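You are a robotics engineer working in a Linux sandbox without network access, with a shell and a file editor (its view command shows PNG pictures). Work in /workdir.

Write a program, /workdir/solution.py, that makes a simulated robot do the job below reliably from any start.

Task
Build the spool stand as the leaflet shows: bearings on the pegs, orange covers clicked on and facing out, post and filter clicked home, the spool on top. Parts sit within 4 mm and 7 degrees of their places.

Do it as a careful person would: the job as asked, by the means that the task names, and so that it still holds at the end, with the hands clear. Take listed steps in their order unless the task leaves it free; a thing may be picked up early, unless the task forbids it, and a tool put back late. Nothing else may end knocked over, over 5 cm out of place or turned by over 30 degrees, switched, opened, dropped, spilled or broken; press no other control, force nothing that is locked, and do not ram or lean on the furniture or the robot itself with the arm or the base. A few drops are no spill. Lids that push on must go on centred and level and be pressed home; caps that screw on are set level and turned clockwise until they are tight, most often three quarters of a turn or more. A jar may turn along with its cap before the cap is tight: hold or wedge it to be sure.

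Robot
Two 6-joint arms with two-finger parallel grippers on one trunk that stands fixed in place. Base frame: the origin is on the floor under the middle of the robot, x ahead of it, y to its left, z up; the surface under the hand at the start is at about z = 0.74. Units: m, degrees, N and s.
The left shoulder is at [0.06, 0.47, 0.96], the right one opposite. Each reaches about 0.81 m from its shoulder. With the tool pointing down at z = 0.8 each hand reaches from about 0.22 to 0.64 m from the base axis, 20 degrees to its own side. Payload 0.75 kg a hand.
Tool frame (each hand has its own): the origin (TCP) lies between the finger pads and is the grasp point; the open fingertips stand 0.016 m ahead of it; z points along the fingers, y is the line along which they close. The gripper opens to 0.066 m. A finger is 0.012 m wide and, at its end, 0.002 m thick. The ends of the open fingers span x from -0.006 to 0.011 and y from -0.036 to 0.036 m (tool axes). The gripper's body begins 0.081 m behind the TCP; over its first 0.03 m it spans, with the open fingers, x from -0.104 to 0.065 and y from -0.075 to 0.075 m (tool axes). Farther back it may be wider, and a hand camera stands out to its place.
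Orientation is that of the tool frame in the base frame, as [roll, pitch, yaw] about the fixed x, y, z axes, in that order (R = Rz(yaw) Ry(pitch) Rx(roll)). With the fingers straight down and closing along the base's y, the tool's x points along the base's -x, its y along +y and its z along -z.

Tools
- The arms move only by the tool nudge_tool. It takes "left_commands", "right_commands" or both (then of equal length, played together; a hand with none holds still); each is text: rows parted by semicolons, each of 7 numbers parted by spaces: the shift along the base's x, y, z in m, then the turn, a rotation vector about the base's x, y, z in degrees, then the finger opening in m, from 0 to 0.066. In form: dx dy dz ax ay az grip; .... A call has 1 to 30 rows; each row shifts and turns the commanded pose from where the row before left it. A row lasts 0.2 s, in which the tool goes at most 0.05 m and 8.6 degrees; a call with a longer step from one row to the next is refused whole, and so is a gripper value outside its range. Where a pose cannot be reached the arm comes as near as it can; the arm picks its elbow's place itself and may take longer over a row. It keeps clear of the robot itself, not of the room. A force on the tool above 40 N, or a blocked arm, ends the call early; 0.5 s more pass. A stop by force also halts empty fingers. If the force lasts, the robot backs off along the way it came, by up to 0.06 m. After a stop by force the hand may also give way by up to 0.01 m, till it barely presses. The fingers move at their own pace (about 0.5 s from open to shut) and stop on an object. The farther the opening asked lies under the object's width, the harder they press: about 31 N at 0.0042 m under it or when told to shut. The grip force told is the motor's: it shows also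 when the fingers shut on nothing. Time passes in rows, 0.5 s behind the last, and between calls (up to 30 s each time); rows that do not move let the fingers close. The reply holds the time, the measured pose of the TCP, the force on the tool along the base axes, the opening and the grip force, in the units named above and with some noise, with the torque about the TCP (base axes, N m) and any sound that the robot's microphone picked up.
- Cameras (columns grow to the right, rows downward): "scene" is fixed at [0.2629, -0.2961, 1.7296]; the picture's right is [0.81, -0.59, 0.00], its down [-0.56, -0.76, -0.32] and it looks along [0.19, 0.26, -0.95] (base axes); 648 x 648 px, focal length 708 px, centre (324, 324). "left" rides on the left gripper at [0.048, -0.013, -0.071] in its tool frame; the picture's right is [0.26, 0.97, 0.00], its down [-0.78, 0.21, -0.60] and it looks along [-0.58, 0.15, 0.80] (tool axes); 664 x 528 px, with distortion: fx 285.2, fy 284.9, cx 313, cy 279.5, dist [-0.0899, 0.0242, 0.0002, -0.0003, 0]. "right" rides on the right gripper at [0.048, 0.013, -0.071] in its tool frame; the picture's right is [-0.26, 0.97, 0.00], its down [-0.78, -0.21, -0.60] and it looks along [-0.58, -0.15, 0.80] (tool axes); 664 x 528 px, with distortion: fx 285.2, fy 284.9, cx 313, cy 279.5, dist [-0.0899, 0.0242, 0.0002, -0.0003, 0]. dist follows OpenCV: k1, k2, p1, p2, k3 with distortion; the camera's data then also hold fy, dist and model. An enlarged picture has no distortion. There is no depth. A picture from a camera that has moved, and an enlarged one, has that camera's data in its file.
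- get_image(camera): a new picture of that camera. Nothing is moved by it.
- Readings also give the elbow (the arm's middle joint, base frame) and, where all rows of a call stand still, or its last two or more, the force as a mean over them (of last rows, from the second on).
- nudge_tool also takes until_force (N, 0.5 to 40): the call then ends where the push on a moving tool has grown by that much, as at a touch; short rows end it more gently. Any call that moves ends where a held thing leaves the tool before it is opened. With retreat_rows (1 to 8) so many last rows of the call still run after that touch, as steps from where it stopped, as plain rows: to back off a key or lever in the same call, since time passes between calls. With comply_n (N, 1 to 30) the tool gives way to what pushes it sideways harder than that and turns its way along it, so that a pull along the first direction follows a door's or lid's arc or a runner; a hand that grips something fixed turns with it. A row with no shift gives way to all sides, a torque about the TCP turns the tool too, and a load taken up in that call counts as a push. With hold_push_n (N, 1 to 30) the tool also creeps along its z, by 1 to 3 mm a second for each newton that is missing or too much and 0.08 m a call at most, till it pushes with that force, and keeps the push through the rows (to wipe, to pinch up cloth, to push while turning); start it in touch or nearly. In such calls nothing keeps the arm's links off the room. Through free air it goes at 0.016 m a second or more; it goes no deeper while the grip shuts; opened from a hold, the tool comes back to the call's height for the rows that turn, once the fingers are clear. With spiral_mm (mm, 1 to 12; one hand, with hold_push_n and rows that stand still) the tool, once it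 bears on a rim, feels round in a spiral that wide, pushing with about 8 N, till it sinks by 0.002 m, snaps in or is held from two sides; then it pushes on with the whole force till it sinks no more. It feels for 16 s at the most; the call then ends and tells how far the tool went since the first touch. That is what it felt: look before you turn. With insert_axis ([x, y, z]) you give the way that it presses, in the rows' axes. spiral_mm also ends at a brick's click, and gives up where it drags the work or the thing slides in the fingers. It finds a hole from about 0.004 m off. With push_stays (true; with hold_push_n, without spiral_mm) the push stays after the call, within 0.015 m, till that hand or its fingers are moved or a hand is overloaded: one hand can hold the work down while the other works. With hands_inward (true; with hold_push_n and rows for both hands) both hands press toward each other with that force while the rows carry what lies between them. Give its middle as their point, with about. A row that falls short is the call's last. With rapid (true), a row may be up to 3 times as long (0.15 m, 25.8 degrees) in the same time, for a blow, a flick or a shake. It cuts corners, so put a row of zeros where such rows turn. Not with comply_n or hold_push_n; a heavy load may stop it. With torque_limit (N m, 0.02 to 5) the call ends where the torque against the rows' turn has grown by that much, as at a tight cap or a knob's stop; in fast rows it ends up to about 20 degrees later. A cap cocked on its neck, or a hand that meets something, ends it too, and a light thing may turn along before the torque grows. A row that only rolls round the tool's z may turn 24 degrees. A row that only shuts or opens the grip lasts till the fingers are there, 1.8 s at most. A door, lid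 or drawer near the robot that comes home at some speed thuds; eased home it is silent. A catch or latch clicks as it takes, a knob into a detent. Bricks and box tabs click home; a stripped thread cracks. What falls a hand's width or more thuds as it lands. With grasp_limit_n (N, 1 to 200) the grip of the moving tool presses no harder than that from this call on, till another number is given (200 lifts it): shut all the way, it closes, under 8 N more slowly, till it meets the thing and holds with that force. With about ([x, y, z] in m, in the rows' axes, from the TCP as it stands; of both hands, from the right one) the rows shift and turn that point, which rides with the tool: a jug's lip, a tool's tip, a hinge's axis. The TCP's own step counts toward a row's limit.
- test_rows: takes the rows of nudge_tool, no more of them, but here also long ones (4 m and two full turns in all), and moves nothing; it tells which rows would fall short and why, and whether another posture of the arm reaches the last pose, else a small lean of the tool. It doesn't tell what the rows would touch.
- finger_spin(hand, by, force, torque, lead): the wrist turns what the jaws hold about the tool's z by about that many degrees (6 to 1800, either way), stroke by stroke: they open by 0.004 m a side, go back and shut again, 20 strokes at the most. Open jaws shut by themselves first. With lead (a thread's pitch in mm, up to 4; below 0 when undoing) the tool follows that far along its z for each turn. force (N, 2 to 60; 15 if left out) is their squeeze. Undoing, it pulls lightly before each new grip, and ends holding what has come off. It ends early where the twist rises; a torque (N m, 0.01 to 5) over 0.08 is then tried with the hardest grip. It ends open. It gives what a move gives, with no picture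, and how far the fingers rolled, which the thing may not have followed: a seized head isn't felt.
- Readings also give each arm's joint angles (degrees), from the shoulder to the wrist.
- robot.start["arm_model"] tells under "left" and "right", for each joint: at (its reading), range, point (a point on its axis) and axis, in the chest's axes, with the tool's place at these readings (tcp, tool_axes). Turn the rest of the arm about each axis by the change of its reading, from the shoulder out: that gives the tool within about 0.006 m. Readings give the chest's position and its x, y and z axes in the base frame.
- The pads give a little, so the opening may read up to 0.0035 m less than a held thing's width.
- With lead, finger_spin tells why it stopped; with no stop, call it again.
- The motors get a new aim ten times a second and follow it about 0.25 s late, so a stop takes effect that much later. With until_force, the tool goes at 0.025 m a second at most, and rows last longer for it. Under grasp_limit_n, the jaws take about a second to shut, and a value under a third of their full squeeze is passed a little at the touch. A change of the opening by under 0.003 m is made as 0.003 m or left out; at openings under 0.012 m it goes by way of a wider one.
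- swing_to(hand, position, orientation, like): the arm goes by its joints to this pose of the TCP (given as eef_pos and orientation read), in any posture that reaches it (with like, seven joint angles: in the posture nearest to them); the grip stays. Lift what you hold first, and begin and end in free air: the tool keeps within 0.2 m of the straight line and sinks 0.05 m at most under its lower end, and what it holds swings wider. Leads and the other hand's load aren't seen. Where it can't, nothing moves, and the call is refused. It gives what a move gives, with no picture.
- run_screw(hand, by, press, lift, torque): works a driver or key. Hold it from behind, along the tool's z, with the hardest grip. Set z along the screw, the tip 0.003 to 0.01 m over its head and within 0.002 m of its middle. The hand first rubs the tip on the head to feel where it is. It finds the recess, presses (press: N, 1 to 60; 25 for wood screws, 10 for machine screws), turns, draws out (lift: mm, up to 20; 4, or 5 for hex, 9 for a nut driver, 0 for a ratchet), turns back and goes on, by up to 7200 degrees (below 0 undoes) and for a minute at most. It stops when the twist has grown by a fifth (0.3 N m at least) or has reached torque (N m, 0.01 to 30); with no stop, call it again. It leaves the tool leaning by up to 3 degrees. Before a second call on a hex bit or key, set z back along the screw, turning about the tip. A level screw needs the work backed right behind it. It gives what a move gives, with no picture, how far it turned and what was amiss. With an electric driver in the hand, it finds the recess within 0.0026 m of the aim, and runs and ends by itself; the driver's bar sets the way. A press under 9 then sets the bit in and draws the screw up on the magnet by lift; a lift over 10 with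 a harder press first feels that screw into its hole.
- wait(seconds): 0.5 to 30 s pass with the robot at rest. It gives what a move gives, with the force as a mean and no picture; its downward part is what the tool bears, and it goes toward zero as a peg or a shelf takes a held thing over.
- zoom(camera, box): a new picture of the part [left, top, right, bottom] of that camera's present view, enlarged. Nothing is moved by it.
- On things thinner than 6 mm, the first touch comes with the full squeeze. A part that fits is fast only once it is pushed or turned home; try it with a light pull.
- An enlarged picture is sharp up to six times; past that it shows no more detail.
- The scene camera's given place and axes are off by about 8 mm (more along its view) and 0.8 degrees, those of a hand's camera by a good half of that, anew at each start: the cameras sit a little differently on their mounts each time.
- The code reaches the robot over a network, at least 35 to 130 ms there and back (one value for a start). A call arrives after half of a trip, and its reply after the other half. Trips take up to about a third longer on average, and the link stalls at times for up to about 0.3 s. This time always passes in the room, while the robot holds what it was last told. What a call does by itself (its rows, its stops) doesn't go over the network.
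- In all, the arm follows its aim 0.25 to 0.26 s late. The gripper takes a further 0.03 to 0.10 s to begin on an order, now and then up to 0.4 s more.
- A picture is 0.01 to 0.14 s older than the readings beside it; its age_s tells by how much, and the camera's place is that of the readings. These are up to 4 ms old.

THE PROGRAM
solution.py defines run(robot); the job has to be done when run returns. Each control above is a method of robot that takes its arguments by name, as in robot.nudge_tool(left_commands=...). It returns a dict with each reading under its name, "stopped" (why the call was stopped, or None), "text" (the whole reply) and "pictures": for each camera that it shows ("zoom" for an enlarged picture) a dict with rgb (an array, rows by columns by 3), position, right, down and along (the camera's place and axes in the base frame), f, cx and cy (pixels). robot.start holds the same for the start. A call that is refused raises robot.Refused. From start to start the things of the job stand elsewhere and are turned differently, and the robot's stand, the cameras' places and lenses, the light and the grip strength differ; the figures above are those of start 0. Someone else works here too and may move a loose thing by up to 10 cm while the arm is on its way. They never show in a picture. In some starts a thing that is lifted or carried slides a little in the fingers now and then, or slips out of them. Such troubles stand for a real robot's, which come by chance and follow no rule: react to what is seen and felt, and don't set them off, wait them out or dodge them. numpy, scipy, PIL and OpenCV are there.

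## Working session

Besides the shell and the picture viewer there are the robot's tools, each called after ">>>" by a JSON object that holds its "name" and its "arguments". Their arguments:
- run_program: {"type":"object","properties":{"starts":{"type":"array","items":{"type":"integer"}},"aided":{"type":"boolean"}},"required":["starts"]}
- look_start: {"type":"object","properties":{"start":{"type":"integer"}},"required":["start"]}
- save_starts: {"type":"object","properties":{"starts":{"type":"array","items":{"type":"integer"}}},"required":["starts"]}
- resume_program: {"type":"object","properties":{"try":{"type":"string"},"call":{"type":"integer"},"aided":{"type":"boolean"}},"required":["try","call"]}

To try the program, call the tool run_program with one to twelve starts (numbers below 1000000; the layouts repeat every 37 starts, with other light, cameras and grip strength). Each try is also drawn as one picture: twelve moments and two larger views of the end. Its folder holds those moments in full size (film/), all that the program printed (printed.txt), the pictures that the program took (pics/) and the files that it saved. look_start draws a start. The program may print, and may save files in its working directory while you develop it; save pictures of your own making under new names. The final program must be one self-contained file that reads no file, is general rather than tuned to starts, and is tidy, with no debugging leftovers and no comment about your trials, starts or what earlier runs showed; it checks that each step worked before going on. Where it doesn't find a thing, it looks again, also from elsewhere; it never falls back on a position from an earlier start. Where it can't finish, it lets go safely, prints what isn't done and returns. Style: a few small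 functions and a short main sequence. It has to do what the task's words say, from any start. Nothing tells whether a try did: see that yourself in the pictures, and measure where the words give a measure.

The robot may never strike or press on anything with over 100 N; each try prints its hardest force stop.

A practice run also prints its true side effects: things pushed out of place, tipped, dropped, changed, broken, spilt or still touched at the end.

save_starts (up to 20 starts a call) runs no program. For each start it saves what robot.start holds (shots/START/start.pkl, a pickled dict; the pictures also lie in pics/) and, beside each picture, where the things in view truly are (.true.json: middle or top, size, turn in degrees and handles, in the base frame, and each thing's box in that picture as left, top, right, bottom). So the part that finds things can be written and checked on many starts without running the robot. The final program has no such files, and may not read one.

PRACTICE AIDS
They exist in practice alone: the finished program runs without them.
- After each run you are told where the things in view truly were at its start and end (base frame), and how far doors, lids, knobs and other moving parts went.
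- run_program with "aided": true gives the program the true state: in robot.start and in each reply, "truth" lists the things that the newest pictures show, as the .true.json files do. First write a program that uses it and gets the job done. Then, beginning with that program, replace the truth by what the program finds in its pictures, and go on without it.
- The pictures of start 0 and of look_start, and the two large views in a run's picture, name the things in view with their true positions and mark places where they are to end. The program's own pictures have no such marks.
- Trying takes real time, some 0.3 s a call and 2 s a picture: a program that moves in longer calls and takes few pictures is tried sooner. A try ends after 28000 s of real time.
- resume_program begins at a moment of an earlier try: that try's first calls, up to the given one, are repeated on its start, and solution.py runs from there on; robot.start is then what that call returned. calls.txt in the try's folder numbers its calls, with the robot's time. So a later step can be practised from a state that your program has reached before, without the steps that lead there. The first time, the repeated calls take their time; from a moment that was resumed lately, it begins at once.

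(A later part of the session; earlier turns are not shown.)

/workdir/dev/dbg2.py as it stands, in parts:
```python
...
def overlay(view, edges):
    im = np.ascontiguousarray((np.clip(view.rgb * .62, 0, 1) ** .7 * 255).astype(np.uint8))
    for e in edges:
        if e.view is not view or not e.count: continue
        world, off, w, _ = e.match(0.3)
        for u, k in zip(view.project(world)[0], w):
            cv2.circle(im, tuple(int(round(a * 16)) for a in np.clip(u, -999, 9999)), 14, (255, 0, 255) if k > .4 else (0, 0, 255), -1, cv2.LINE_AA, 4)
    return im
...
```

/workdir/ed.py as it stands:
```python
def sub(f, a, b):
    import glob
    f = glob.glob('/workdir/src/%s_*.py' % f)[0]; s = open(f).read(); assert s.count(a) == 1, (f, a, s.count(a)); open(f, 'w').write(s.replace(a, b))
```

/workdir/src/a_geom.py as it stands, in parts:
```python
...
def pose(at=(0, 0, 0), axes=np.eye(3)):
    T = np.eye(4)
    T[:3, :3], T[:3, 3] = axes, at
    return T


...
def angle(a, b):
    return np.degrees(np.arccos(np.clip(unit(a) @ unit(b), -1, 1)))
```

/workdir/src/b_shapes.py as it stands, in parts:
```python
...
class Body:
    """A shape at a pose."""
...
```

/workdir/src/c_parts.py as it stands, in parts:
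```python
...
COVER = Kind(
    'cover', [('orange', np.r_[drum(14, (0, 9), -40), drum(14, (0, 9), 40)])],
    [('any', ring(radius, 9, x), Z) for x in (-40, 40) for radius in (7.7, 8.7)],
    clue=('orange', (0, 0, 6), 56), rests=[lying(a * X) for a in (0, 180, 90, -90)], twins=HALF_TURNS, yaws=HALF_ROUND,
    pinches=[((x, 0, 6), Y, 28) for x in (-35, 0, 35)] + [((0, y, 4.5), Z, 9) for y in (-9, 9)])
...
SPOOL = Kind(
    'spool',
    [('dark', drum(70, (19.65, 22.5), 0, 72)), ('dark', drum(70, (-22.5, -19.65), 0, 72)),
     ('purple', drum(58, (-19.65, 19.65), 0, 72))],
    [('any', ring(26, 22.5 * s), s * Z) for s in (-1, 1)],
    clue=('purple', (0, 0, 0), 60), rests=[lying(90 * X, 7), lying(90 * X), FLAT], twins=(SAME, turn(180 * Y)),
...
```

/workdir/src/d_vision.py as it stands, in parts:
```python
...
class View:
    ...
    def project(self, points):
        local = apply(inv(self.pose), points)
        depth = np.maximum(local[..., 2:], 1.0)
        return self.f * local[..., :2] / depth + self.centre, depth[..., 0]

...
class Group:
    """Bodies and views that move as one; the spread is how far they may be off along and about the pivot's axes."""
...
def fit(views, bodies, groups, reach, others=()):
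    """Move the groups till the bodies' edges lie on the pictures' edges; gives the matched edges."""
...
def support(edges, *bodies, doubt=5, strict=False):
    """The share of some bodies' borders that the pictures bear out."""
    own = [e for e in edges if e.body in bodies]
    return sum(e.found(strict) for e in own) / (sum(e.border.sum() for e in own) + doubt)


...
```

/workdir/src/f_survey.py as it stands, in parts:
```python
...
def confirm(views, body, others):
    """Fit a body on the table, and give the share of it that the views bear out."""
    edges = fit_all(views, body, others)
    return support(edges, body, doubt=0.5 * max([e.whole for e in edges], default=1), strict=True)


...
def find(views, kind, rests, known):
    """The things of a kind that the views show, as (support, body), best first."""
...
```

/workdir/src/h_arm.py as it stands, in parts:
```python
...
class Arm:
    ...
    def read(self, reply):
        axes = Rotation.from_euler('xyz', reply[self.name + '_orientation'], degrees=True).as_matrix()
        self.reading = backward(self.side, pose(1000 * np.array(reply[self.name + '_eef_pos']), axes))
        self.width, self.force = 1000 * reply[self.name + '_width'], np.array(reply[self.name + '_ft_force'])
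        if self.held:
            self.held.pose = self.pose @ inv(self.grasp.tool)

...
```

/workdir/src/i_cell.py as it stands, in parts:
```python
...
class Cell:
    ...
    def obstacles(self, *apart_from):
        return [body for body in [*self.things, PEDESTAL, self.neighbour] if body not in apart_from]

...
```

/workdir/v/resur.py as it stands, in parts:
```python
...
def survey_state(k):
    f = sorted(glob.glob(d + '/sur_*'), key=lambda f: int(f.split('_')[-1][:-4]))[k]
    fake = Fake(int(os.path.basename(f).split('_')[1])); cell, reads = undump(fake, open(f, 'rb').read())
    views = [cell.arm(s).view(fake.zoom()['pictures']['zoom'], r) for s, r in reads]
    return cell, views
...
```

```bash
cd /workdir && cat src/j_skills.py; ls dev; cat mk.sh; cat dev/m15.py
```

```text
# ------------------------------------------------------------------ skills

def check_hold(arm):
    """Look how the part really sits in the fingers."""
    if support(arm.cell.observe([arm], [], around(arm.held, 8), 2), arm.held) < 0.35:
        raise Trouble(f'the {arm.held.shape.name} sits askew in the {arm.name} hand')


def withdraw(arm, opening):
    """Open the fingers and take them straight back."""
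    arm.held = None
    arm.grip(min(66, opening))
    arm.slide(backed(arm.pose, 45))


def let_go(arm, opening):
    """Withdraw; a part that comes loose by that may tip over and has to be found anew."""
    part = arm.held
    withdraw(arm, opening)
    arm.cell.forget(part)


def sight_part(arm, part, reach):
    """Look at a part that is in the other hand or lies loose; gives the share of it that this hand's view bears out."""
    cell = arm.cell
    if part is arm.other.held:
        edges = cell.observe([arm, arm.other], [], around(part, reach + 15), reach)
    else:
        both = [part] + [holder for holder in cell.loose(HOLDER) if norm(holder.pose[:3, 3] - part.pose[:3, 3]) < 15]
        points = np.vstack([around(body, reach + 3) for body in both])
        edges = cell.observe([arm], [Group(both, pose(part.middle), [6, 6, 0.5, 0.5, 0.5, 6])], points, reach)
    return support([e for e in edges if e.view.arm is arm], part)


def approach(arm, part, grasp):
    """Bring the open fingers to a part by sight."""
    arm.opening = grasp.opening
    arm.travel(backed(grasp.on(part), 50))
    for distance, reach, least, tries in ((22, 18, 0.35, 2), (0, 5, 0.35, 3), (0, 2, 0.25, 6)):
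        if sight_part(arm, part, reach) < least:
            arm.cell.forget(part)
            raise Trouble(f'the {part.shape.name} is not where it was')
        goal = backed(grasp.on(part), distance)
        if norm(gap(arm.pose, goal)[:3]) > 4:
            arm.slide(goal)
        if norm(gap(arm.pose, goal)[:3]) > 9:
            raise Trouble(f'the {arm.name} hand is held up on its way to the {part.shape.name}')
        arm.settle(goal, 1.2, tries)


def take(arm, part, grasp):
    approach(arm, part, grasp)
    arm.grip(0)
    if grasp.twist and arm.width > grasp.width + 2:
        arm.held, arm.grasp = part, Grasp(inv(part.pose) @ arm.pose, arm.width + 1)
    if abs(arm.width + 1 - grasp.width) > 3:
        raise Trouble(f'the grip on the {part.shape.name} missed')
    arm.held, arm.grasp, arm.picked_at = part, Grasp(grasp.tool, grasp.width), None


def pick(arm, part, grasp):
    arm.cell.park(arm.other)
    take(arm, part, grasp)
    arm.picked_at = arm.pose
    arm.slide(pose(20 * Z) @ arm.pose)
    arm.slide(pose(35 * Z) @ arm.pose)
    check_hold(arm)


def hand_over(giver, grasp):
    cell, taker, part = giver.cell, giver.other, giver.held
    cell.park(taker)
    giver.travel(meeting(part.shape, giver.side, giver.grasp, grasp, cell.obstacles(part))[1] @ giver.grasp.tool)
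    take(taker, part, grasp)
    withdraw(giver, giver.grasp.opening)
    cell.park(giver)
    check_hold(taker)


def set_down(arm):
    """Put the held part on a free spot of the table; the spool would roll, so it goes back where it came from."""
    kind, spot = arm.held.shape, arm.picked_at
    if kind is not SPOOL or spot is None:
        spot = choose(free_spots(arm.side, kind, arm.grasp, arm.cell.obstacles(arm.held)), f'set the {kind.name} down')
    arm.cell.park(arm.other)
    arm.travel(pose(45 * Z) @ spot)
    arm.slide(spot)
    let_go(arm, arm.grasp.opening)


def drag(cell, part):
    """Drag a part that can't be gripped where it lies to a freer place that is easier to reach."""
    side, T, way = choose(drags(part, cell.obstacles(part)), f'pick up a {part.shape.name}')
    arm, touch = cell.arm(side), Grasp(inv(part.pose) @ T, 0)
    touch.opening = 0
    cell.park(arm.other)
    approach(arm, part, touch)
    start = arm.pose
    for depth in range(4, 13, 2):
        arm.slide(pose(-depth * Z) @ start, 0)
        if arm.force[2] > 12:
            break
    for step in (way - depth * Z, way + 40 * Z):
        arm.slide(pose(step) @ start, 0)
    raise Trouble(f'the {part.shape.name} had to be dragged within reach first')


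def slide_base(cell, goal):
    """Slide the empty base over the table by its block."""
    base = cell.base.part
    if norm(gap(base.pose, goal)) < 8:
        return
    options = [(cost + strain(side, goal @ grasp.tool), (cell.arm(side), grasp))
               for side in (1, -1) for cost, grasp in picks(side, base, grasps(BASE), cell.obstacles(base))]
    arm, grasp = choose(sorted(options, key=lambda o: o[0]), 'slide the base')
    cell.park(arm.other)
    take(arm, base, grasp)
    arm.held, base.pose = None, goal
    arm.slide(pose(Z) @ goal @ grasp.tool, 0)
    withdraw(arm, 66)
    sight_stand(arm, 8, None, 20)


def pick_one(cell, seat, choices):
    """Pick up the easiest part for a seat, but first one that has fallen onto the base."""
    holds = {part: {side: picks(side, part, choices, cell.obstacles(part)) for side in (1, -1)} for part in cell.loose(seat.kind)}
    if not holds:
        raise Trouble(f'a {seat.kind.name} is not in sight')
    ease = {part: min(own[0][0] if own else 99 for own in holds[part].values()) for part in holds}
    part = min(holds, key=lambda part: ease[part] + 2 * clearance([part], [cell.base.part], 9))
    if ease[part] > (9 + 10 * seat.drags if bottom([part]) < TABLE + 3 else 50):
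        seat.drags += 1
        drag(cell, part)
    plain = sorted(((own[0][0], (side, own[0][1])) for side, own in holds[part].items() if own), key=lambda o: o[0])
    side, grasp, *_ = route(holds[part], choices, seat, cell.obstacles(part))[1] or choose(plain, f'pick up a {seat.kind.name}')
    seat.tried.append(grasp)
    pick(cell.arm(side), part, grasp)


def fetch(cell, seat):
    """Get a part into a hand, in a grasp that suits its seat; gives that hand."""
    choices = seat.choices()
    if not any(arm.held for arm in cell.arms):
        pick_one(cell, seat, choices)
    for _ in range(5):
        arm = next(arm for arm in cell.arms if arm.held)
        way = route({arm.side: [(0, arm.grasp)]}, choices, seat, cell.obstacles(arm.held))[1]
        if way is None:
            break
        if way[2] is None:
            return arm
        seat.tried.append(way[2])
        hand_over(arm, way[2])
    set_down(next(arm for arm in cell.arms if arm.held))
    raise Trouble(f'the {seat.kind.name} has to be taken in another way')


def watch(arm, seat):
    """Take the free hand's camera to where it sees a seat well, and from another side than the working hand's."""
    cell, worker = arm.cell, arm.other
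    ready = Body(seat.kind, seat.goal(seat.depth + 2))
    tool = ready.pose @ worker.grasp.tool
    working = [body for T in (tool, backed(tool, 60), seat.goal() @ worker.grasp.tool) for body in hand(T, worker.width)]
    middle, others = seat.goal(seat.depth / 2)[:3, 3], cell.obstacles(worker.held, seat.on.part)
    own_ray = unit(middle - (tool @ worker.mount)[:3, 3])
    options = []
    for heading, slope, distance in itertools.product(range(0, 360, 15), (15, 27, 40), (210, 280, 360, 450)):
        ray = (turn(heading * Z) @ turn(slope * Y))[:3, 0]
        T = facing(ray, -Z, middle - distance * ray) @ turn(15 * arm.side * Z) @ inv(arm.mount)
        options.append((strain(arm.side, T) + 3 * (ray @ own_ray) ** 2 + distance / 200, T))

    def extra_cost(T):
        return 8 * hidden(ready, (T @ arm.mount)[:3, 3], others + working[:2]) + crowding(room(hand(T, 66), others + working, 50) - 35)
    arm.opening = 66
    arm.travel(choose(cheapest(options, extra_cost, 1), f'watch the {seat.kind.name}'))


def loose_stand(cell, spread=4):
    """The ways in which the stand and the parts on it may have moved."""
    groups = [Group(cell.stand(), cell.base.part.pose, [spread, spread, 0, 0, 0, spread / 2])]
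    for seat in cell.seats:
        if seat.part and (seat.kind is FRAME or not seat.done):
            groups.append(Group([seat.part, *(s.part for s in cell.seats if s.on is seat and s.part)], seat.part.pose, seat.play))
            if seat.done:
                groups[-1].total = off = gap(SAME, inv(seat.goal()) @ seat.part.pose)
                groups[-1].move(np.clip(off / seat.play, -2.5, 2.5) * seat.play - off)
    return groups


def sight_stand(arm, spread, points, reach):
    """Look with one hand at where the stand is."""
    cell = arm.cell
    if support(cell.observe([arm], loose_stand(cell, spread), points, reach), *cell.stand()) < 0.3:
        raise Trouble('the base is not where it was')


def offer(arm, seat):
    """Bring the held part close in front of its seat, with the other hand watching."""
    cell, part = arm.cell, arm.held
    twins = [(0, arm.grasp.twin(twin)) for twin in part.shape.twins]
    arm.grasp = choose(placings(arm.side, twins, seat, cell.obstacles(part), 1), f'offer the {part.shape.name}')
    part.pose = arm.pose @ inv(arm.grasp.tool)
    cell.park(arm.other)
    arm.travel(pose(45 * Z) @ seat.goal(seat.depth + 8) @ arm.grasp.tool)
    view = arm.look()
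    if sum(Edges(view, body, cell.obstacles()).border.sum() for body in cell.stand()) > 60:
        sight_stand(arm, 8, None, 20)
    watch(arm.other, seat)
    arm.slide(seat.goal(seat.depth + 6) @ arm.grasp.tool)
    sight_stand(arm.other, 0.5, around(cell.base.part, 30), 36)


def gauge(arm, seat, part, reach):
    """Look with both hands at how a part stands to its seat; gives how far it is out and aside."""
    points = np.r_[around(part, reach + 4), around(Body(seat.kind, seat.goal()), reach + 12)]
    if support(arm.cell.observe([arm, arm.other], loose_stand(arm.cell), points, reach), part) < 0.3:
        raise Trouble(f'the {seat.kind.name} is not where it should be')
    return seat.miss(part)


def aim_at(arm, seat, out, tolerance, tries):
    """Settle the held part in line with its seat and this far out of it."""
    way = seat.on.part.pose[:3, 2]
    weights = np.diag([1, 1, 1] + 3 * [max(0.4, np.radians(seat.kind.radius))])
    weights[:3, :3] -= 0.5 * np.outer(way, way)
    weights[3:, 3:] += 1.2 * (seat.kind is COVER) * np.outer(way, way)
    lifted = max(0, seat.on.miss(seat.on.part)[0] - 0.7) if seat.on.kind is FRAME else 0
    free = max(out, seat.miss(arm.held)[0]) > seat.depth + 0.4
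    arm.settle(pose(-lifted * Z) @ seat.goal(out), tolerance, tries, inv(arm.grasp.tool), weights, 0.4 if free else 0.1)


def start_in(arm, seat):
    """Line the held part up with its seat and feed it in by small steps, till the cameras show that it stays in."""
    inside, depths = 0, []
    for step in range(30):
        out, aside = gauge(arm, seat, arm.held, 3 if step else 4)
        inside, depths = inside + 1 if out < seat.bite and aside < 1.6 else 0, [*depths, out]
        if inside > 1 and out < depths[-2] + 0.15 and (aside < 0.65 + seat.play[0] or inside > 5):
            return
        if out > seat.depth + 4.5 or aside > 3:
            arm.slide(seat.goal(seat.depth + 3) @ arm.grasp.tool)
            aim_at(arm, seat, seat.depth + 3, 1, 4)
        elif aside > (1.0 if out > seat.depth + 2 else 1.6):
            aim_at(arm, seat, seat.depth + 0.5, 0.7, 6)
        elif not inside and step > 1 and np.ptp(depths[-3:]) < 0.5:
            aim_at(arm, seat, out + 1.5, 0.6, 5)
        else:
            aim_at(arm, seat, max(-2, out - max(2.5, step / 5, seat.depth - out)), 0.8, 2)
    raise Trouble(f'the {seat.kind.name} does not go in')


def press(arm, seat):
    """Push the held part straight down, harder and harder, till it snaps in."""
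    for _ in range(3):
        arm.slide(seat.goal(2) @ arm.grasp.tool, 0)
        gauge(arm, seat, arm.held, 3)
        for force in range(4, 40, 4):
            arm.bear_down(seat.goal() @ arm.grasp.tool, inv(arm.grasp.tool), force)
            if arm.cell.snaps:
                return arm.slide(arm.pose, 0)
            if norm(arm.force) > 33:
                break
    raise Trouble(f'the {seat.kind.name} does not snap in')


def place(arm, seat):
    """Put the held part into its seat and let go of it, still pushing lightly so that it doesn't come loose."""
    part = arm.held
    offer(arm, seat)
    arm.cell.snaps = 0
    try:
        start_in(arm, seat)
        if seat.kind in (POST, FILTER):
            press(arm, seat)
    except Trouble:
        arm.slide(seat.goal(seat.depth + 8) @ arm.grasp.tool)
        raise
    seat.part = part
    withdraw(arm, arm.grasp.width + (13 if seat.kind is COVER else 8))


def check_seated(arm, seat):
    """Make sure that a part that was let go is in its seat; if not, it counts as loose again."""
    try:
        out, aside = gauge(arm, seat, seat.part, 4)
        if out > seat.stop + 3 or aside > 3:
            raise Trouble(f'the {seat.kind.name} has not stayed in its seat')
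    except Trouble:
        seat.part = None
        raise


def pinches(cell, seat, x, places):
    """Pinch a frame together with the part on its peg at x, at each (aside, deep) in turn; gives the widths.

    The stand is too light to push against, so the force has to stay between the fingers.
    """
    frame, part = seat.on.part, seat.part
    options = [(posture(arm.side, frame.pose @ tips @ inv(PADS)), (arm, tips))
               for arm in cell.arms for swing in range(-60, 61, 15) for sign in (1, -1)
               for tips in [pose(x * X) @ turn(swing * Z) @ facing(-Y, sign * Z)]]
    arm, tips = choose(cheapest(options, lambda o: access(
        o[0].side, frame.pose @ o[1] @ inv(PADS), 40, cell.obstacles(*cell.stand())), 1), f'pinch the {seat.kind.name}')
    cell.park(arm.other)
    thick = apply(inv(frame.pose) @ part.pose, part.shape.corners)[:, 2].max()
    arm.opening = thick + 12

    def tool(aside, deep):
        return frame.pose @ pose((thick / 2 - 1) * Z) @ tips @ pose([aside - 3.6, 0, deep - 16])
    arm.travel(tool(0, -42))
    sight_stand(arm, 4, around(frame, 30), 12)
    arm.slide(tool(0, -18))
    for aside, deep in places:
        sight_stand(arm, 4, around(frame, 15), 4)
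        arm.slide(tool(aside, -7))
        arm.slide(tool(aside, deep))
        arm.settle(tool(aside, deep), 1, 3)
        arm.grip(0)
        thick = arm.width + 1
        arm.grip(thick + 13)
        arm.slide(backed(arm.pose, 7 + deep))
        yield arm, thick


def squeeze_bearing(cell, seat):
    """Pinch a bearing flush with its peg's tip, then walk it home with pinches left and right of the peg."""
    for arm, thick in pinches(cell, seat, seat.at[0, 3], [(0, 4)] + [(10.5, 0), (-10.5, 0)] * 5):
        seat.part.pose = seat.goal(max(0, thick - 14.2))
        if thick < 14.8:
            break
    arm.slide(backed(arm.pose, 40))
    if thick < 11:
        seat.part = None
    if not 11 < thick < 16:
        raise Trouble('the bearing is not home on its peg')


def squeeze_cover(cell, seat):
    """Pinch a cover midway between its pegs till it snaps on."""
    cell.snaps = 0
    for arm, thick in pinches(cell, seat, 0, [(0, 4), (0, 2), (0, 7), (12, 4), (-12, 4)]):
        if thick < 24.6 or cell.snaps:
            break
    arm.slide(backed(arm.pose, 40))
    if thick < 22:
        seat.part = None
    if not 22 < thick < 25.1:
        raise Trouble('the cover has not snapped on')
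a_geom.py
b_models.py
basic.py
c_vision.py
dbg.py
dbg2.py
e0.py
e1.py
e2.py
e20.py
e3.py
e30.py
e31.py
e32.py
e4.py
e5.py
e6.py
e7.py
e8.py
e9.py
k1.py
k2.py
k3.py
kin.py
m1.py
m14.py
m15.py
m2.py
m3.py
m4.py
m6.py
m8.py
param.py
r14.py
t1.py
t2.py
t3.py
t_simple.py
t_util.py
#!/bin/bash
# mk.sh experiment.py [state.pkl]
cd /workdir; cat src/*.py dev/dbg2.py dev/$1 > solution.py
if [ -n "$2" ]; then python3 - "$2" >> solution.py <<'EOP'
import sys,base64
print('\nSTATE=%r\nSTATE_N=%s'%(base64.b64encode(open(sys.argv[1],'rb').read()).decode(),sys.argv[1][:-4].split('_')[-1]))
EOP
else echo -e "\nSTATE=None" >> solution.py; fi
python3 -c "import ast;ast.parse(open('solution.py').read())"
MAXT[0] = 26
PLAN = {}
_follow = Arm.follow
def follow(s, stops, learn=1.0):
    cell = s.cell
    if not PLAN:
        rng = np.random.default_rng(int(abs(cell.robot.start['pictures']['left']['rgb'].sum())))
        PLAN.update({k: [rng.integers(1, 5), rng.uniform(.2, .95)] if rng.random() < (.6 if k > 7 else .2) else [-1, 0] for k in range(11)}); log('PLAN', {k: v for k, v in PLAN.items() if v[0] > 0})
    names = [f.name for f in traceback.extract_stack()]
    if s.held and not s.other.held and ('travel' in names or 'pick' in names) and 'start_in' not in names:
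        plan = PLAN[next(k for k, seat in enumerate(cell.seats) if not seat.done)]
        plan[0] -= 1
        if plan[0] == 0 or plan[0] > 0 and 'offer' in names:
            plan[0] = -1
            _follow(s, [s.q + plan[1] * (stops[0] - s.q)], learn); log('DROP', s.held.shape.name, s.held.middle)
            with contextlib.suppress(Trouble): held, s.held = s.held, None; s.grip(min(66, s.width + 6)); s.grip(s.opening)
            s.held = held; s.grip(0)
    return _follow(s, stops, learn)
Arm.follow = follow
```

```bash
cd /workdir && cat dev/dbg2.py; echo ------; cat dev/m14.py; echo -----; cat dev/r14.py; echo -----; cat v/resur.py; echo ----; cat v/replay.py; echo ----; cat v/t56.py; cat ov.sh lg.sh; ls runs | tail -30; df -h . | tail -1
```

```text
# ---- development harness
import pickle, io, time, base64, traceback, sys
cv2.setNumThreads(1); np.set_printoptions(suppress=True, precision=1, linewidth=220)
LOG = open('log.txt', 'w'); T0 = time.process_time(); NPIC = [0]; G = globals(); LAST = {}
def log(*a): print('%4d %5.0f' % (LAST.get('n', 0), time.process_time() - T0), *a, file=LOG, flush=True)
STAND = PEDESTAL
class Proxy:
    def __init__(s, r): s.r = r; s.start = r.start; s.Refused = r.Refused
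    def __getattr__(s, k):
        def f(**kw):
            rep = getattr(s.r, k)(**kw); LAST['n'] = LAST.get('n', 0) + 1
            if k == 'zoom': LAST['zoom'] = LAST.get('zoom', 0) + 1
            if 'truth' in rep and k in ('zoom', 'get_image'): LAST['truth'] = rep['truth']
            if k not in ('zoom', 'get_image'):
                for l in rep['text'].split('\n'):
                    if 'joints allow' not in l and not l.startswith(('t:', 'stops so', 'left_', 'right_', 'chest', 'left joints', 'right joints', 'left joint', 'right joint')) and l.strip(): log('   >', l[:200])
            return rep
        return f
def overlay(view, edges):
    im = np.ascontiguousarray((np.clip(view.rgb * .62, 0, 1) ** .7 * 255).astype(np.uint8))
    for e in edges:
        if e.view is not view or not e.count: continue
        world, off, w, _ = e.match(0.3)
        for u, k in zip(view.project(world)[0], w):
            cv2.circle(im, tuple(int(round(a * 16)) for a in np.clip(u, -999, 9999)), 14, (255, 0, 255) if k > .4 else (0, 0, 255), -1, cv2.LINE_AA, 4)
    return im
def show(edges, groups, what):
    NPIC[0] += 1; name = 'f%03d' % NPIC[0]; views = list(dict.fromkeys(e.view for e in edges))[:2]
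    if views:
        ims = [overlay(v, edges) for v in views]; h = max(i.shape[0] for i in ims)
        cv2.imwrite(name + '.jpg', np.hstack([np.pad(i, ((0, h - len(i)), (0, 0), (0, 0))) for i in ims])[..., ::-1], [1, 88])
    log('  fit', name, what, ' '.join('%s %.2f' % (getattr(b.shape, 'name', 'fing')[:3], support(edges, b)) for b in dict.fromkeys(e.body for e in edges)),
        *['%s%s' % ('+'.join(getattr(m, 'arm', None) and m.arm.name[0].upper() or getattr(m.shape, 'name', 'f')[:3] for m in g.members[:1]), str(g.total).replace('  ', ' ')) for g in groups if abs(g.total).max() > .8])
_fit = fit
def fit(views, bodies, groups, reach, others=()):
    edges = _fit(views, bodies, groups, reach, others); caller = sys._getframe(1).f_code.co_name
    if caller in ('observe', 'learn_camera'): show(edges, groups, '')
    return edges
_observe = Cell.observe
def observe(cell, *a):
    if not LAST.get('replay'): dump((cell, a), 'obs_%03d_%d_%d.pkl' % (NPIC[0] + 1, LAST.get('zoom', 0), LAST['n']))
    r = _observe(cell, *a)
    if 'truth' in LAST: pickle.dump((LAST['truth'], [(e.side, e.reading, e.offsets, e.usual_offsets) for e in a[0]], cell.base.part.pose), open('true_%03d.pkl' % NPIC[0], 'wb'))
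    return r
Cell.observe = observe
MOVES = open('moves.txt', 'w'); _send = Arm.send
def send(s, aims, *a, **k):
    before = s.reading; r = _send(s, aims, *a, **k)
    print(s.side, int(bool(s.held) and s.held.shape is SPOOL), *np.r_[before, s.aim, s.reading, s.force].round(3), file=MOVES, flush=True); return r
Arm.send = send
def wrap(owner, name, after=None):
    f = getattr(owner, name) if owner else G[name]
    def g(*a, **k):
        r = f(*a, **k)
        after(r, *a)
        return r
    setattr(owner, name, g) if owner else G.__setitem__(name, g)
wrap(Arm, 'travel', lambda r, s, goal: log(' travel', s.name, goal[:3, 3], 'miss', gap(goal, s.pose), 'q', s.q.round()))
wrap(Arm, 'slide', lambda r, s, goal, *a: log(' slide', s.name, goal[:3, 3], 'miss', gap(goal, s.pose), 'F', s.force))
wrap(Arm, 'settle', lambda r, s, goal, tol, tries=8, spot=SAME, *a: log(' settle', s.name, r, 'miss', gap(goal, s.pose @ spot), 'F', s.force))
wrap(Arm, 'grip', lambda r, s, o: log(' grip', s.name, o, '%.1f' % s.width, 'F', s.force))
def gdesc(g): return 'None' if g is None else 'at %s z %s y %s w %.0f tw %s' % (g.tool[:3, 3], g.tool[:3, 2], g.tool[:3, 1], g.width, g.twist)
wrap(None, 'route', lambda r, h, c, seat, *a: log("route", seat.kind.name, '%.1f' % r[0], *([r[1][0], gdesc(r[1][1]), '=>', gdesc(r[1][2])] if r[1] else [])))
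wrap(None, 'check_hold', lambda r, arm: log('  hold', arm.name, gdesc(arm.grasp)))
wrap(None, 'calibrate', lambda r, arms, v: log('offsets', *[a.offsets for a in arms]))
wrap(None, 'gauge', lambda r, arm, seat, part, reach: log('MISS', gap(seat.at, inv(seat.on.part.pose) @ part.pose), 'tilt %.0f %.0f' % (angle(part.pose[:3, 2], Z), angle(seat.on.part.pose[:3, 2], Z))))
def idx(seat): return CELL[0].seats.index(seat)
CELL = []
wrap(None, 'fetch', lambda r, cell, seat: save(cell, 'held%d' % idx(seat)))
wrap(None, 'start_in', lambda r, arm, seat: save(arm.cell, 'in%d' % idx(seat)))
wrap(None, 'mount', lambda r, cell, seat: (log('DONE', idx(seat), seat.kind.name), save(cell, 'done%d' % idx(seat))))
def after_survey(r, cell, *a):
    log('SURVEY', *['%s%s' % (b.shape.name[:4], b.middle.round()) for b in cell.things if b not in cell.stand()[1:]]); save(cell, 'survey')
wrap(Cell, 'survey', after_survey)
wrap(None, 'find', lambda r, views, kind, rests, known: log('  find', kind.name, len(rests), *['%.2f%s' % (s, b.middle.round()) for s, b in r[:6]]))
wrap(None, 'set_down', lambda r, arm: log('SET DOWN', arm.name))
_round = Cell.look_round
def look_round(cell, arm, posts):
    views = _round(cell, arm, posts); LAST['views'] = views if arm.side < 0 else LAST['views'] + views
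    if arm.side > 0: dump((cell, [(v.arm.side, v.reading) for v in LAST['views']]), 'sur_%d_%d.pkl' % (LAST['zoom'] - len(LAST['views']), LAST['n']))
    return views
Cell.look_round = look_round
MAXT = [99]
def _init(s, m):
    Exception.__init__(s, m); log('TROUBLE', m, '<', sys._getframe(1).f_code.co_name, '<', sys._getframe(2).f_code.co_name); tru(); MAXT[0] -= 1
    if MAXT[0] == 0: save(CELL[0], 'stop'); snap(CELL[0], None); raise RuntimeError('dev stop')
Trouble.__init__ = _init
_Cell = Cell.__init__
def _cell(s, robot):
    if STATE: s.__dict__.update(load(robot).__dict__); [setattr(a, 'cell', s) for a in s.arms]
    else: _Cell(s, robot)
    CELL.append(s)
Cell.__init__ = _cell
experiment = run
def tru(names=None):
    for t in LAST.get('truth', []):
        if names is None or any(n in t['name'] for n in names): log('   T', t['name'], np.array(t['centre']) * 1e3, t.get('yaw'), t.get('tilt'), t.get('foot_top_z'))
class Pk(pickle.Pickler):
    def persistent_id(s, o):
        if isinstance(o, Proxy): return 'ROBOT'
        if isinstance(o, (Shape, type)) or o is PEDESTAL: return next((k for k, v in G.items() if v is o), None)
def dump(what, name):
    b = io.BytesIO(); Pk(b).dump(what); open(name, 'wb').write(b.getvalue())
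def save(cell, tag): dump(cell, 'state_%s_%d.pkl' % (tag, LAST['n']))
def undump(robot, data):
    class Up(pickle.Unpickler):
        def persistent_load(s, k): return robot if k == 'ROBOT' else G[k]
    r = Up(io.BytesIO(data)).load(); c = r[0] if isinstance(r, tuple) else r
    if not hasattr(c, 'neighbour'): c.neighbour = Body(NEIGHBOUR, pose(-110 * Y) @ c.fixed[-1].pose if len(c.fixed) > 1 else SAME)
    return r
def load(robot):
    cell = undump(robot, base64.b64decode(STATE)); LAST['n'] = STATE_N
    if isinstance(cell, tuple): cell = cell[0]
    cell.__dict__.setdefault('snaps', 0)
    for a in cell.arms:
        if not hasattr(a, 'doubt'): a.doubt, a.usual_offsets, a.aim = 1., a.offsets, a.aim - a.sag - sag(a.side, a.q)
    for a, b in zip(cell.seats, leaflet_steps(cell.base)): a.__dict__.update({k: v for k, v in b.__dict__.items() if k not in ('on', 'part', 'done') and not (k in ('tried', 'drags') and k in a.__dict__)}, done=a.__dict__.get('done', bool(a.part)))
    return cell
def run(robot):
    robot = Proxy(robot)
    try: experiment(robot)
    except Exception as e: log('dev stop' if 'dev stop' in str(e) else traceback.format_exc()); print(repr(e))
def snap(cell, points, names=None):
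    ims = [overlay(a.look(points), []) for a in cell.arms]; tru(names); h = max(i.shape[0] for i in ims)
    NPIC[0] += 1; log('  snap f%03d' % NPIC[0])
    cv2.imwrite('f%03d.jpg' % NPIC[0], np.hstack([np.pad(i, ((0, h - len(i)), (0, 0), (0, 0))) for i in ims])[..., ::-1], [1, 88])
wrap(Arm, 'bear_down', lambda r, s, goal, spot, force: log(' bear', force, 'miss', gap(goal, s.pose), 'F', s.force))

wrap(None, 'recognise', lambda r, close, views, body, known: (log('  recognise', body.shape.name, body.middle.round(), '-> %.2f' % r[0], r[1].middle.round(), 'up', r[1].pose[2, :3], 'x', r[1].pose[:2, 0]), Edges(close, r[1], known).count and show([Edges(close, r[1], known).scan(1)], [], 'close')))
_drag = drag
def drag(cell, part): log('DRAG', part.middle); _drag(cell, part)
------
MAXT[0] = 14
-----
MAXT[0] = 6
def experiment(robot):
    cell = Cell(robot)
    all(persist(cell, mount, seat) for seat in cell.seats if not seat.done)
    for arm in cell.arms: cell.park(arm)
    print([seat.kind.name for seat in cell.seats if not seat.done])
-----
# resur.py RUN k : replay the k-th survey of a run
import sys
sys.argv, args = sys.argv[:2], sys.argv[2:]
exec(open('/workdir/v/replay.py').read().replace("__name__=='__main__'", 'False'))
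def save(*a): pass
def survey_state(k):
    f = sorted(glob.glob(d + '/sur_*'), key=lambda f: int(f.split('_')[-1][:-4]))[k]
    fake = Fake(int(os.path.basename(f).split('_')[1])); cell, reads = undump(fake, open(f, 'rb').read())
    views = [cell.arm(s).view(fake.zoom()['pictures']['zoom'], r) for s, r in reads]
    return cell, views
wrap(None, 'confirm', lambda r, views, body, *a: sys._getframe(2).f_code.co_name in ('survey', 'follow_stand') and log('confirm', body.shape.name, '%.2f' % r, body.middle))
def redo(k):
    cell, views = survey_state(k); cell.park = lambda arm: None
    cell.look_round = lambda arm, posts: [v for v in views if v.arm is arm]
    cell.survey(); return cell, views
if args and args[0].isdigit():
    for k in args:
        cell, views = redo(int(k))
        for n, v in enumerate(views): cv2.imwrite('f%03d.jpg' % n, overlay(v, [Edges(v, b, cell.things).scan(2) for b in cell.things if Edges(v, b, cell.things).count])[..., ::-1])
----
import sys,os,glob,json
os.chdir('/workdir/v'); d=sorted(glob.glob('/workdir/runs/%s*'%sys.argv[1]))[0]
for f in sorted(glob.glob('/workdir/src/*.py'))+['/workdir/dev/dbg2.py']: exec(open(f).read())
LOG=sys.stdout; LAST['replay']=1
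import re
LAST['n']=0; m=re.search(r'STATE_N=(\d+)',open(d+'/solution.py').read()); OFF=int(bool(m) and not glob.glob(d+'/sur_0_*') and open(d+'/calls.txt').read().split('\n')[int(m[1])-1].endswith('zoom'))
class Fake:
    def __init__(s,k): s.k=k+OFF; s.files=sorted(glob.glob(d+'/pics/*_zoom.json'),key=lambda f:int(os.path.basename(f).split('_')[0]))
    def zoom(s,**kw):
        f=s.files[s.k]; s.k+=1; p=json.load(open(f)); p['rgb']=cv2.imread(f[:-4]+'png')[...,::-1]; return {'pictures':{'zoom':p}}
def state(n):
    f=glob.glob(d+'/obs_%03d_*'%n)[0]; NPIC[0]=n-1
    return undump(Fake(int(os.path.basename(f).split('_')[2])),open(f,'rb').read())
if __name__=='__main__':
  for n in map(int,sys.argv[2:]):
    cell,a=state(n); cell.observe(*a)
    for arm in cell.arms:
        if arm.held:
            log('hold',gdesc(arm.grasp)); seat=next(s for s in cell.seats if not s.part); log('MISS',gap(seat.at, inv(seat.on.part.pose) @ arm.held.pose))
----
import sys
run_=sys.argv[1]; sys.argv=['x',run_]
exec(open('/workdir/v/resur.py').read())
LOG=open('/dev/null','w')
S=sorted(glob.glob(d+'/state_survey*'),key=lambda f:int(f.split('_')[-1][:-4]))
k=len(S)-1
if k:
  cell,views=survey_state(k); out=[]
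  for b in [cell.base.part]+cell.loose(*STOCK):
    edges=fit_all(views,b,cell.things); doubt=.5*max([e.whole for e in edges],default=1)
    out.append('%s %d/%d'%(b.shape.name[:3],100*support(edges,b,doubt=doubt),100*support(edges,b,doubt=doubt,strict=True)))
  print(run_[-3:],len(views),*out)
#!/bin/bash
for d in /workdir/runs/$1_*; do echo "== ${d##*/} $(tail -n1 $d/printed.txt | cut -c1-80)"; grep -h "DROP\|DONE\|TROUBLE\|dev stop\|Error\|SET DOWN\|thud" $d/log.txt | sed 's/  */ /g' | cut -c1-${W:-130} | awk '/DONE/{printf "%s:%s ",$4,$1;d=1;next}{if(d)print ""; d=0; print}'; echo; done
#!/bin/bash
# lg.sh RUN[_startS] [from] [to] [all]: condensed log
f=$(ls -d /workdir/runs/$1*|head -1)/log.txt
if [ -n "$4" ]; then pat="joints allow\|stops so\|   T "; else pat="joints allow\|stops so\|settle\|  fit\|slide\|travel\|  hold\|   T \|  find"; fi
grep -v "$pat" $f | awk -v a=${2:-0} -v b=${3:-99999} '($1+0>=a && $1+0<=b) || $1+0==0' | sed 's/  */ /g' | cut -c1-${W:-170}
046_start9
047_start46
047_start48
047_start51
047_start60
047_start76
047_start78
047_start81
048_start111
048_start112
048_start114
048_start116
048_start117
048_start119
048_start121
049_start123
049_start124
049_start126
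049_start127
049_start128
049_start129
049_start130
050_start126
051_start129
051_start131
051_start132
051_start133
051_start135
051_start136
051_start137
/dev/vda        252G  6.5G   75G   8% /
```

```bash
cd /workdir && cat > /tmp/e.py <<'EOF'
from ed import sub
sub('f', '''    return support(edges, body, doubt=0.5 * max([e.whole for e in edges], default=1), strict=True)''',
'''    return support(edges, body, doubt=0.5 * max([e.whole for e in edges], default=1), strict=body.shape is COVER)''')
EOF
python3 /tmp/e.py 2>&1 || (cp /tmp/e.py ./_e.py && python3 _e.py; rm -f _e.py); diff -r old/src_i3 src; W=220 ./lg.sh 051_start131 0 99999 all | grep -i "find spool\|DROP\|TROUBLE" | tail -12; grep "   T " runs/051_start131/log.txt | tail -14; ls runs/051_start131 | grep sur_
```

```text
diff -r old/src_i3/c_parts.py src/c_parts.py
65c65
<     pinches=[((0, 0, z), X, 22) for z in (0, 2.5)], depths=(3, 5.5), sure=0.28)
---
>     pinches=[((0, 0, z), X, 22) for z in (0, 2.5)], depths=(3, 5.5), sure=0.22)
diff -r old/src_i3/d_vision.py src/d_vision.py
142,144c142,146
<     def found(self):
<         """How many of the border points lie on an edge of the picture."""
<         return int(np.sum(self.match(0.3)[2][self.border] > 0.4))
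---
>     def found(self, strict):
>         """How many of the border points lie on an edge of the picture; if strict, going by the sides on which fewest do."""
>         hits = self.match(0.3)[2][self.border] > 0.4
>         sides = (self.normal[self.border] @ ring(1, 0, sides=24)[:12, :2].T) ** 2
>         return len(hits) * (hits @ sides / (sides.sum(0) + 1e-9)).min() if strict else hits.sum()
189c191
< def support(edges, *bodies, doubt=5):
---
> def support(edges, *bodies, doubt=5, strict=False):
192c194
<     return sum(e.found() for e in own) / (sum(e.border.sum() for e in own) + doubt)
---
>     return sum(e.found(strict) for e in own) / (sum(e.border.sum() for e in own) + doubt)
diff -r old/src_i3/f_survey.py src/f_survey.py
66c66
<     return support(edges, body, doubt=0.5 * max([e.whole for e in edges], default=1))
---
>     return support(edges, body, doubt=0.5 * max([e.whole for e in edges], default=1), strict=body.shape is COVER)
95c95
<     return (support(best[:1], best[0].body), best[0].body) if best else (0.0, body)
---
>     return (support(best[:1], best[0].body, strict=True), best[0].body) if best else (0.0, body)
diff -r old/src_i3/g_plan.py src/g_plan.py
117c117
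<                for cost, plain in choices if abs((part.pose @ plain.tool)[2, 1]) < 0.3
---
>                for cost, plain in choices if abs((part.pose @ plain.tool)[2, 1]) < 0.75
132c132
<     for (point, *_), side, lean, roll in itertools.product(part.shape.pinches, (1, -1), range(0, 51, 10), range(0, 360, 45)):
---
>     for (point, *_), side, lean, roll in itertools.product(part.shape.pinches, (1, -1), (0, 15, 25, 35, 45, 55), range(0, 360, 45)):
140c140
<                     for way in ring(70, 0, sides=12) if way[0] > min(-1, NEAREST - part.middle[0])]
---
>                     for way in np.r_[ring(70, 0, sides=12), ring(35, 0, sides=12)] if way[0] > min(-1, NEAREST - part.middle[0])]
1302 333 find spool 1 0.21[ 415. -308. 817.]
1302 340 find spool 3 0.34[ 438. -357. 763.] 0.23[ 421. -313. 810.] 0.20[ 411. -301. 825.] 0.18[ 453. -355. 763.] 0.17[ 444. -373. 763.] 0.13[ 415. -371. 810.]
1302 340 TROUBLE a spool is not in sight < pick_one < fetch
1348 347 find spool 1 0.20[ 415. -308. 817.]
1348 353 find spool 3 0.35[ 437. -357. 763.] 0.23[ 422. -312. 810.] 0.20[ 411. -301. 825.]
1348 353 TROUBLE a spool is not in sight < pick_one < fetch
1394 360 find spool 1 0.22[ 416. -309. 817.]
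1394 368 find spool 3 0.34[ 438. -357. 763.] 0.22[ 416. -309. 817.] 0.15[ 443. -374. 763.] 0.13[ 401. -301. 825.] 0.11[ 419. -274. 810.]
1394 368 TROUBLE a spool is not in sight < pick_one < fetch
1440 375 find spool 1 0.21[ 415. -308. 817.]
1440 381 find spool 3 0.35[ 438. -357. 763.] 0.21[ 415. -308. 817.] 0.17[ 420. -323. 810.]
1440 381 TROUBLE a spool is not in sight < pick_one < fetch
sur_0_24.pkl
sur_208_577.pkl
sur_260_721.pkl
sur_396_1072.pkl
sur_414_1118.pkl
sur_432_1164.pkl
sur_450_1210.pkl
sur_468_1256.pkl
sur_486_1302.pkl
sur_504_1348.pkl
sur_522_1394.pkl
sur_540_1440.pkl
sur_55_182.pkl
```

```bash
cd /workdir && cat > _e.py <<'EOF'
from ed import sub
sub('c', 'sure=0.22', 'sure=0.28')
sub('f', 'best[0].body, strict=True)', 'best[0].body, strict=kind is COVER)')
EOF
python3 _e.py; cat > v/t57.py <<'EOF'
import sys
sys.argv=['x','051_start131']
exec(open('/workdir/v/resur.py').read())
cell,views=survey_state(4)
known=cell.obstacles(cell.neighbour)
found=find(views,SPOOL,SPOOL.rests,known)
def fit_all(views, body, others, spread, reach):
    views = [copy.copy(view) for view in views]
    groups = [Group([view], pose(body.middle), [1, 1, 1, 0.3, 0.3, 0.3]) for view in views]
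    return fit(views, [body], [Group([body], pose(body.middle), spread), *groups], reach, others)
for share,b in found[:3]:
  for reach in (4,8,16):
    body=Body(SPOOL,b.pose)
    for it in range(2):
      t=time.time(); edges=fit_all(views,body,known,[10]*6,reach)
      print(reach,it,'%.2f'%support(edges,body,doubt=.5*max(e.whole for e in edges)),body.middle,angle(body.pose[:3,2],Z),'%.1f'%(time.time()-t))
EOF
export OMP_NUM_THREADS=1 OPENBLAS_NUM_THREADS=1; python3 v/t57.py
```

```text
   0     8   find spool 3 0.20[ 421. -311.  810.] 0.15[ 405. -295.  825.] 0.13[ 416. -369.  810.]
4 0 0.20 [ 421.1 -310.9  811.5] 89.21919422972333 0.3
4 1 0.20 [ 421.  -310.8  811.9] 89.18346227842464 0.3
8 0 0.23 [ 421.5 -311.5  812.8] 87.99025027268674 0.5
8 1 0.22 [ 421.2 -310.9  814.5] 87.13466037124827 0.5
16 0 0.24 [ 420.1 -312.2  812.1] 87.3973147148881 0.6
16 1 0.23 [ 419.1 -314.3  811.3] 88.1962312495948 0.6
4 0 0.15 [ 405.1 -295.2  825.6] 89.5796809909633 0.4
4 1 0.16 [ 405.9 -296.4  825.3] 87.75140709119394 0.3
8 0 0.15 [ 405.9 -296.   825.7] 88.31350459592095 0.4
8 1 0.15 [ 406.5 -297.   824.9] 87.4954609925214 0.4
16 0 0.13 [ 406.  -298.1  826.9] 90.00490682707945 0.5
16 1 0.14 [ 407.3 -301.1  823.1] 87.33448819978172 0.5
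4 0 0.14 [ 417.8 -369.6  807.3] 89.53357139304975 0.3
4 1 0.14 [ 418.2 -369.7  806.8] 89.44198772355415 0.3
8 0 0.14 [ 421.3 -369.6  803.2] 89.48152402329458 0.4
8 1 0.13 [ 421.9 -369.6  802.3] 88.79801405809962 0.4
16 0 0.13 [ 426.1 -362.8  807.1] 89.769111562467 0.5
16 1 0.24 [ 432.1 -361.4  788.3] 81.12899199078879 0.5
```

```bash
cd /workdir && ls runs/051_start131 | grep -v "pkl\|^f[0-9]" ; ls runs/051_start131/film; cat > v/t58.py <<'EOF'
import sys
sys.argv=['x','051_start131']
exec(open('/workdir/v/resur.py').read())
cell,views=survey_state(4)
ims=[]
for v in views:
    u,dp=v.project(np.array([431.,-352,776]))
    if (u>0).all() and (u<v.size).all():
        im=overlay(v,[]); h=int(110*v.f/dp); im=np.pad(im,((h,h),(h,h),(0,0))); u=u.astype(int)+h
        ims.append(cv2.resize(im[u[1]-h:u[1]+h,u[0]-h:u[0]+h],(300,300)))
ims=ims[:8]+[np.zeros_like(ims[0])]*(8-len(ims[:8]))
cv2.imwrite('a.png',np.vstack([np.hstack(ims[:4]),np.hstack(ims[4:])])[...,::-1])
EOF
python3 v/t58.py
```

```text
calls.txt
film
film.png
log.txt
moves.txt
pics
printed.txt
solution.py
00_0s.png
01_89s.png
02_155s.png
03_248s.png
04_393s.png
05_604s.png
06_833s.png
07_1145s.png
08_1414s.png
09_1740s.png
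10_2035s.png
11_2388s.png
```

View /workdir/v/a.png

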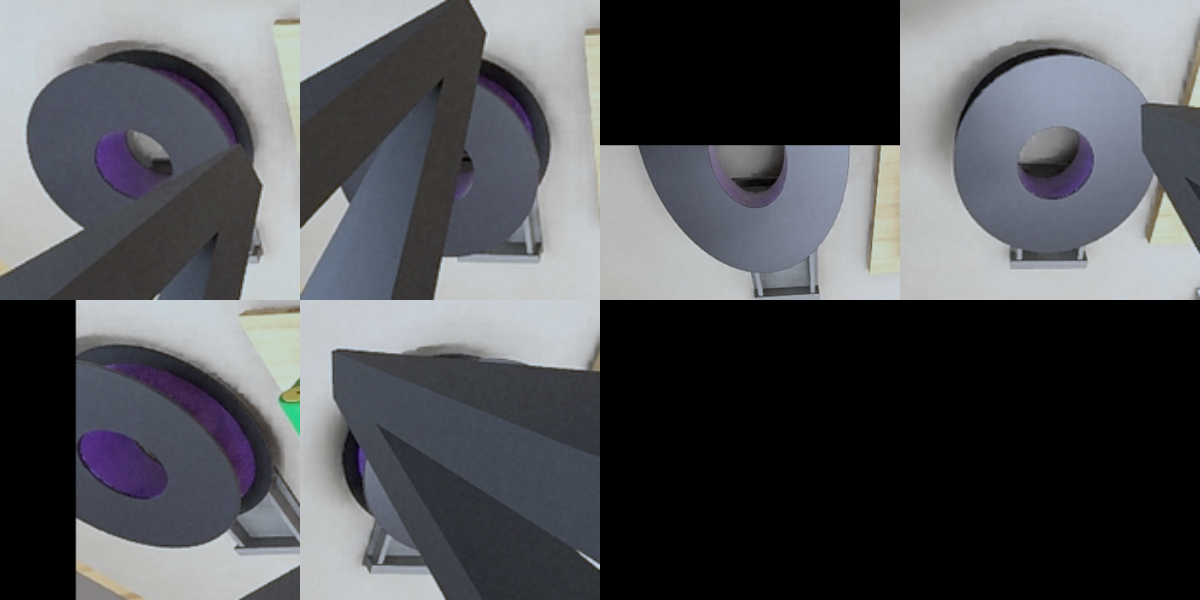

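```bash
cd /workdir && sed -i 's/^known=.*/known=[b for b in cell.obstacles(cell.neighbour) if b.shape is not CHOCK]/; s/found\[:3\]/found[:1]/' v/t57.py && export OMP_NUM_THREADS=1 OPENBLAS_NUM_THREADS=1; python3 v/t57.py
```

```text
   0     8   find spool 3 0.34[ 437. -357.  763.] 0.20[ 421. -311.  810.] 0.17[ 453. -354.  763.] 0.15[ 405. -295.  825.] 0.13[ 416. -369.  810.]
4 0 0.50 [ 433.2 -353.9  774.1] 11.93802364381107 0.3
4 1 0.65 [ 431.6 -353.7  777.3] 11.786208012003751 0.3
8 0 0.62 [ 432.1 -353.9  776.3] 11.770711115085833 0.5
8 1 0.65 [ 431.6 -353.7  777.3] 11.785897467961925 0.4
16 0 0.65 [ 431.6 -353.7  777.2] 11.783232193512289 0.6
16 1 0.65 [ 431.6 -353.7  777.3] 11.787964554741478 0.6
```

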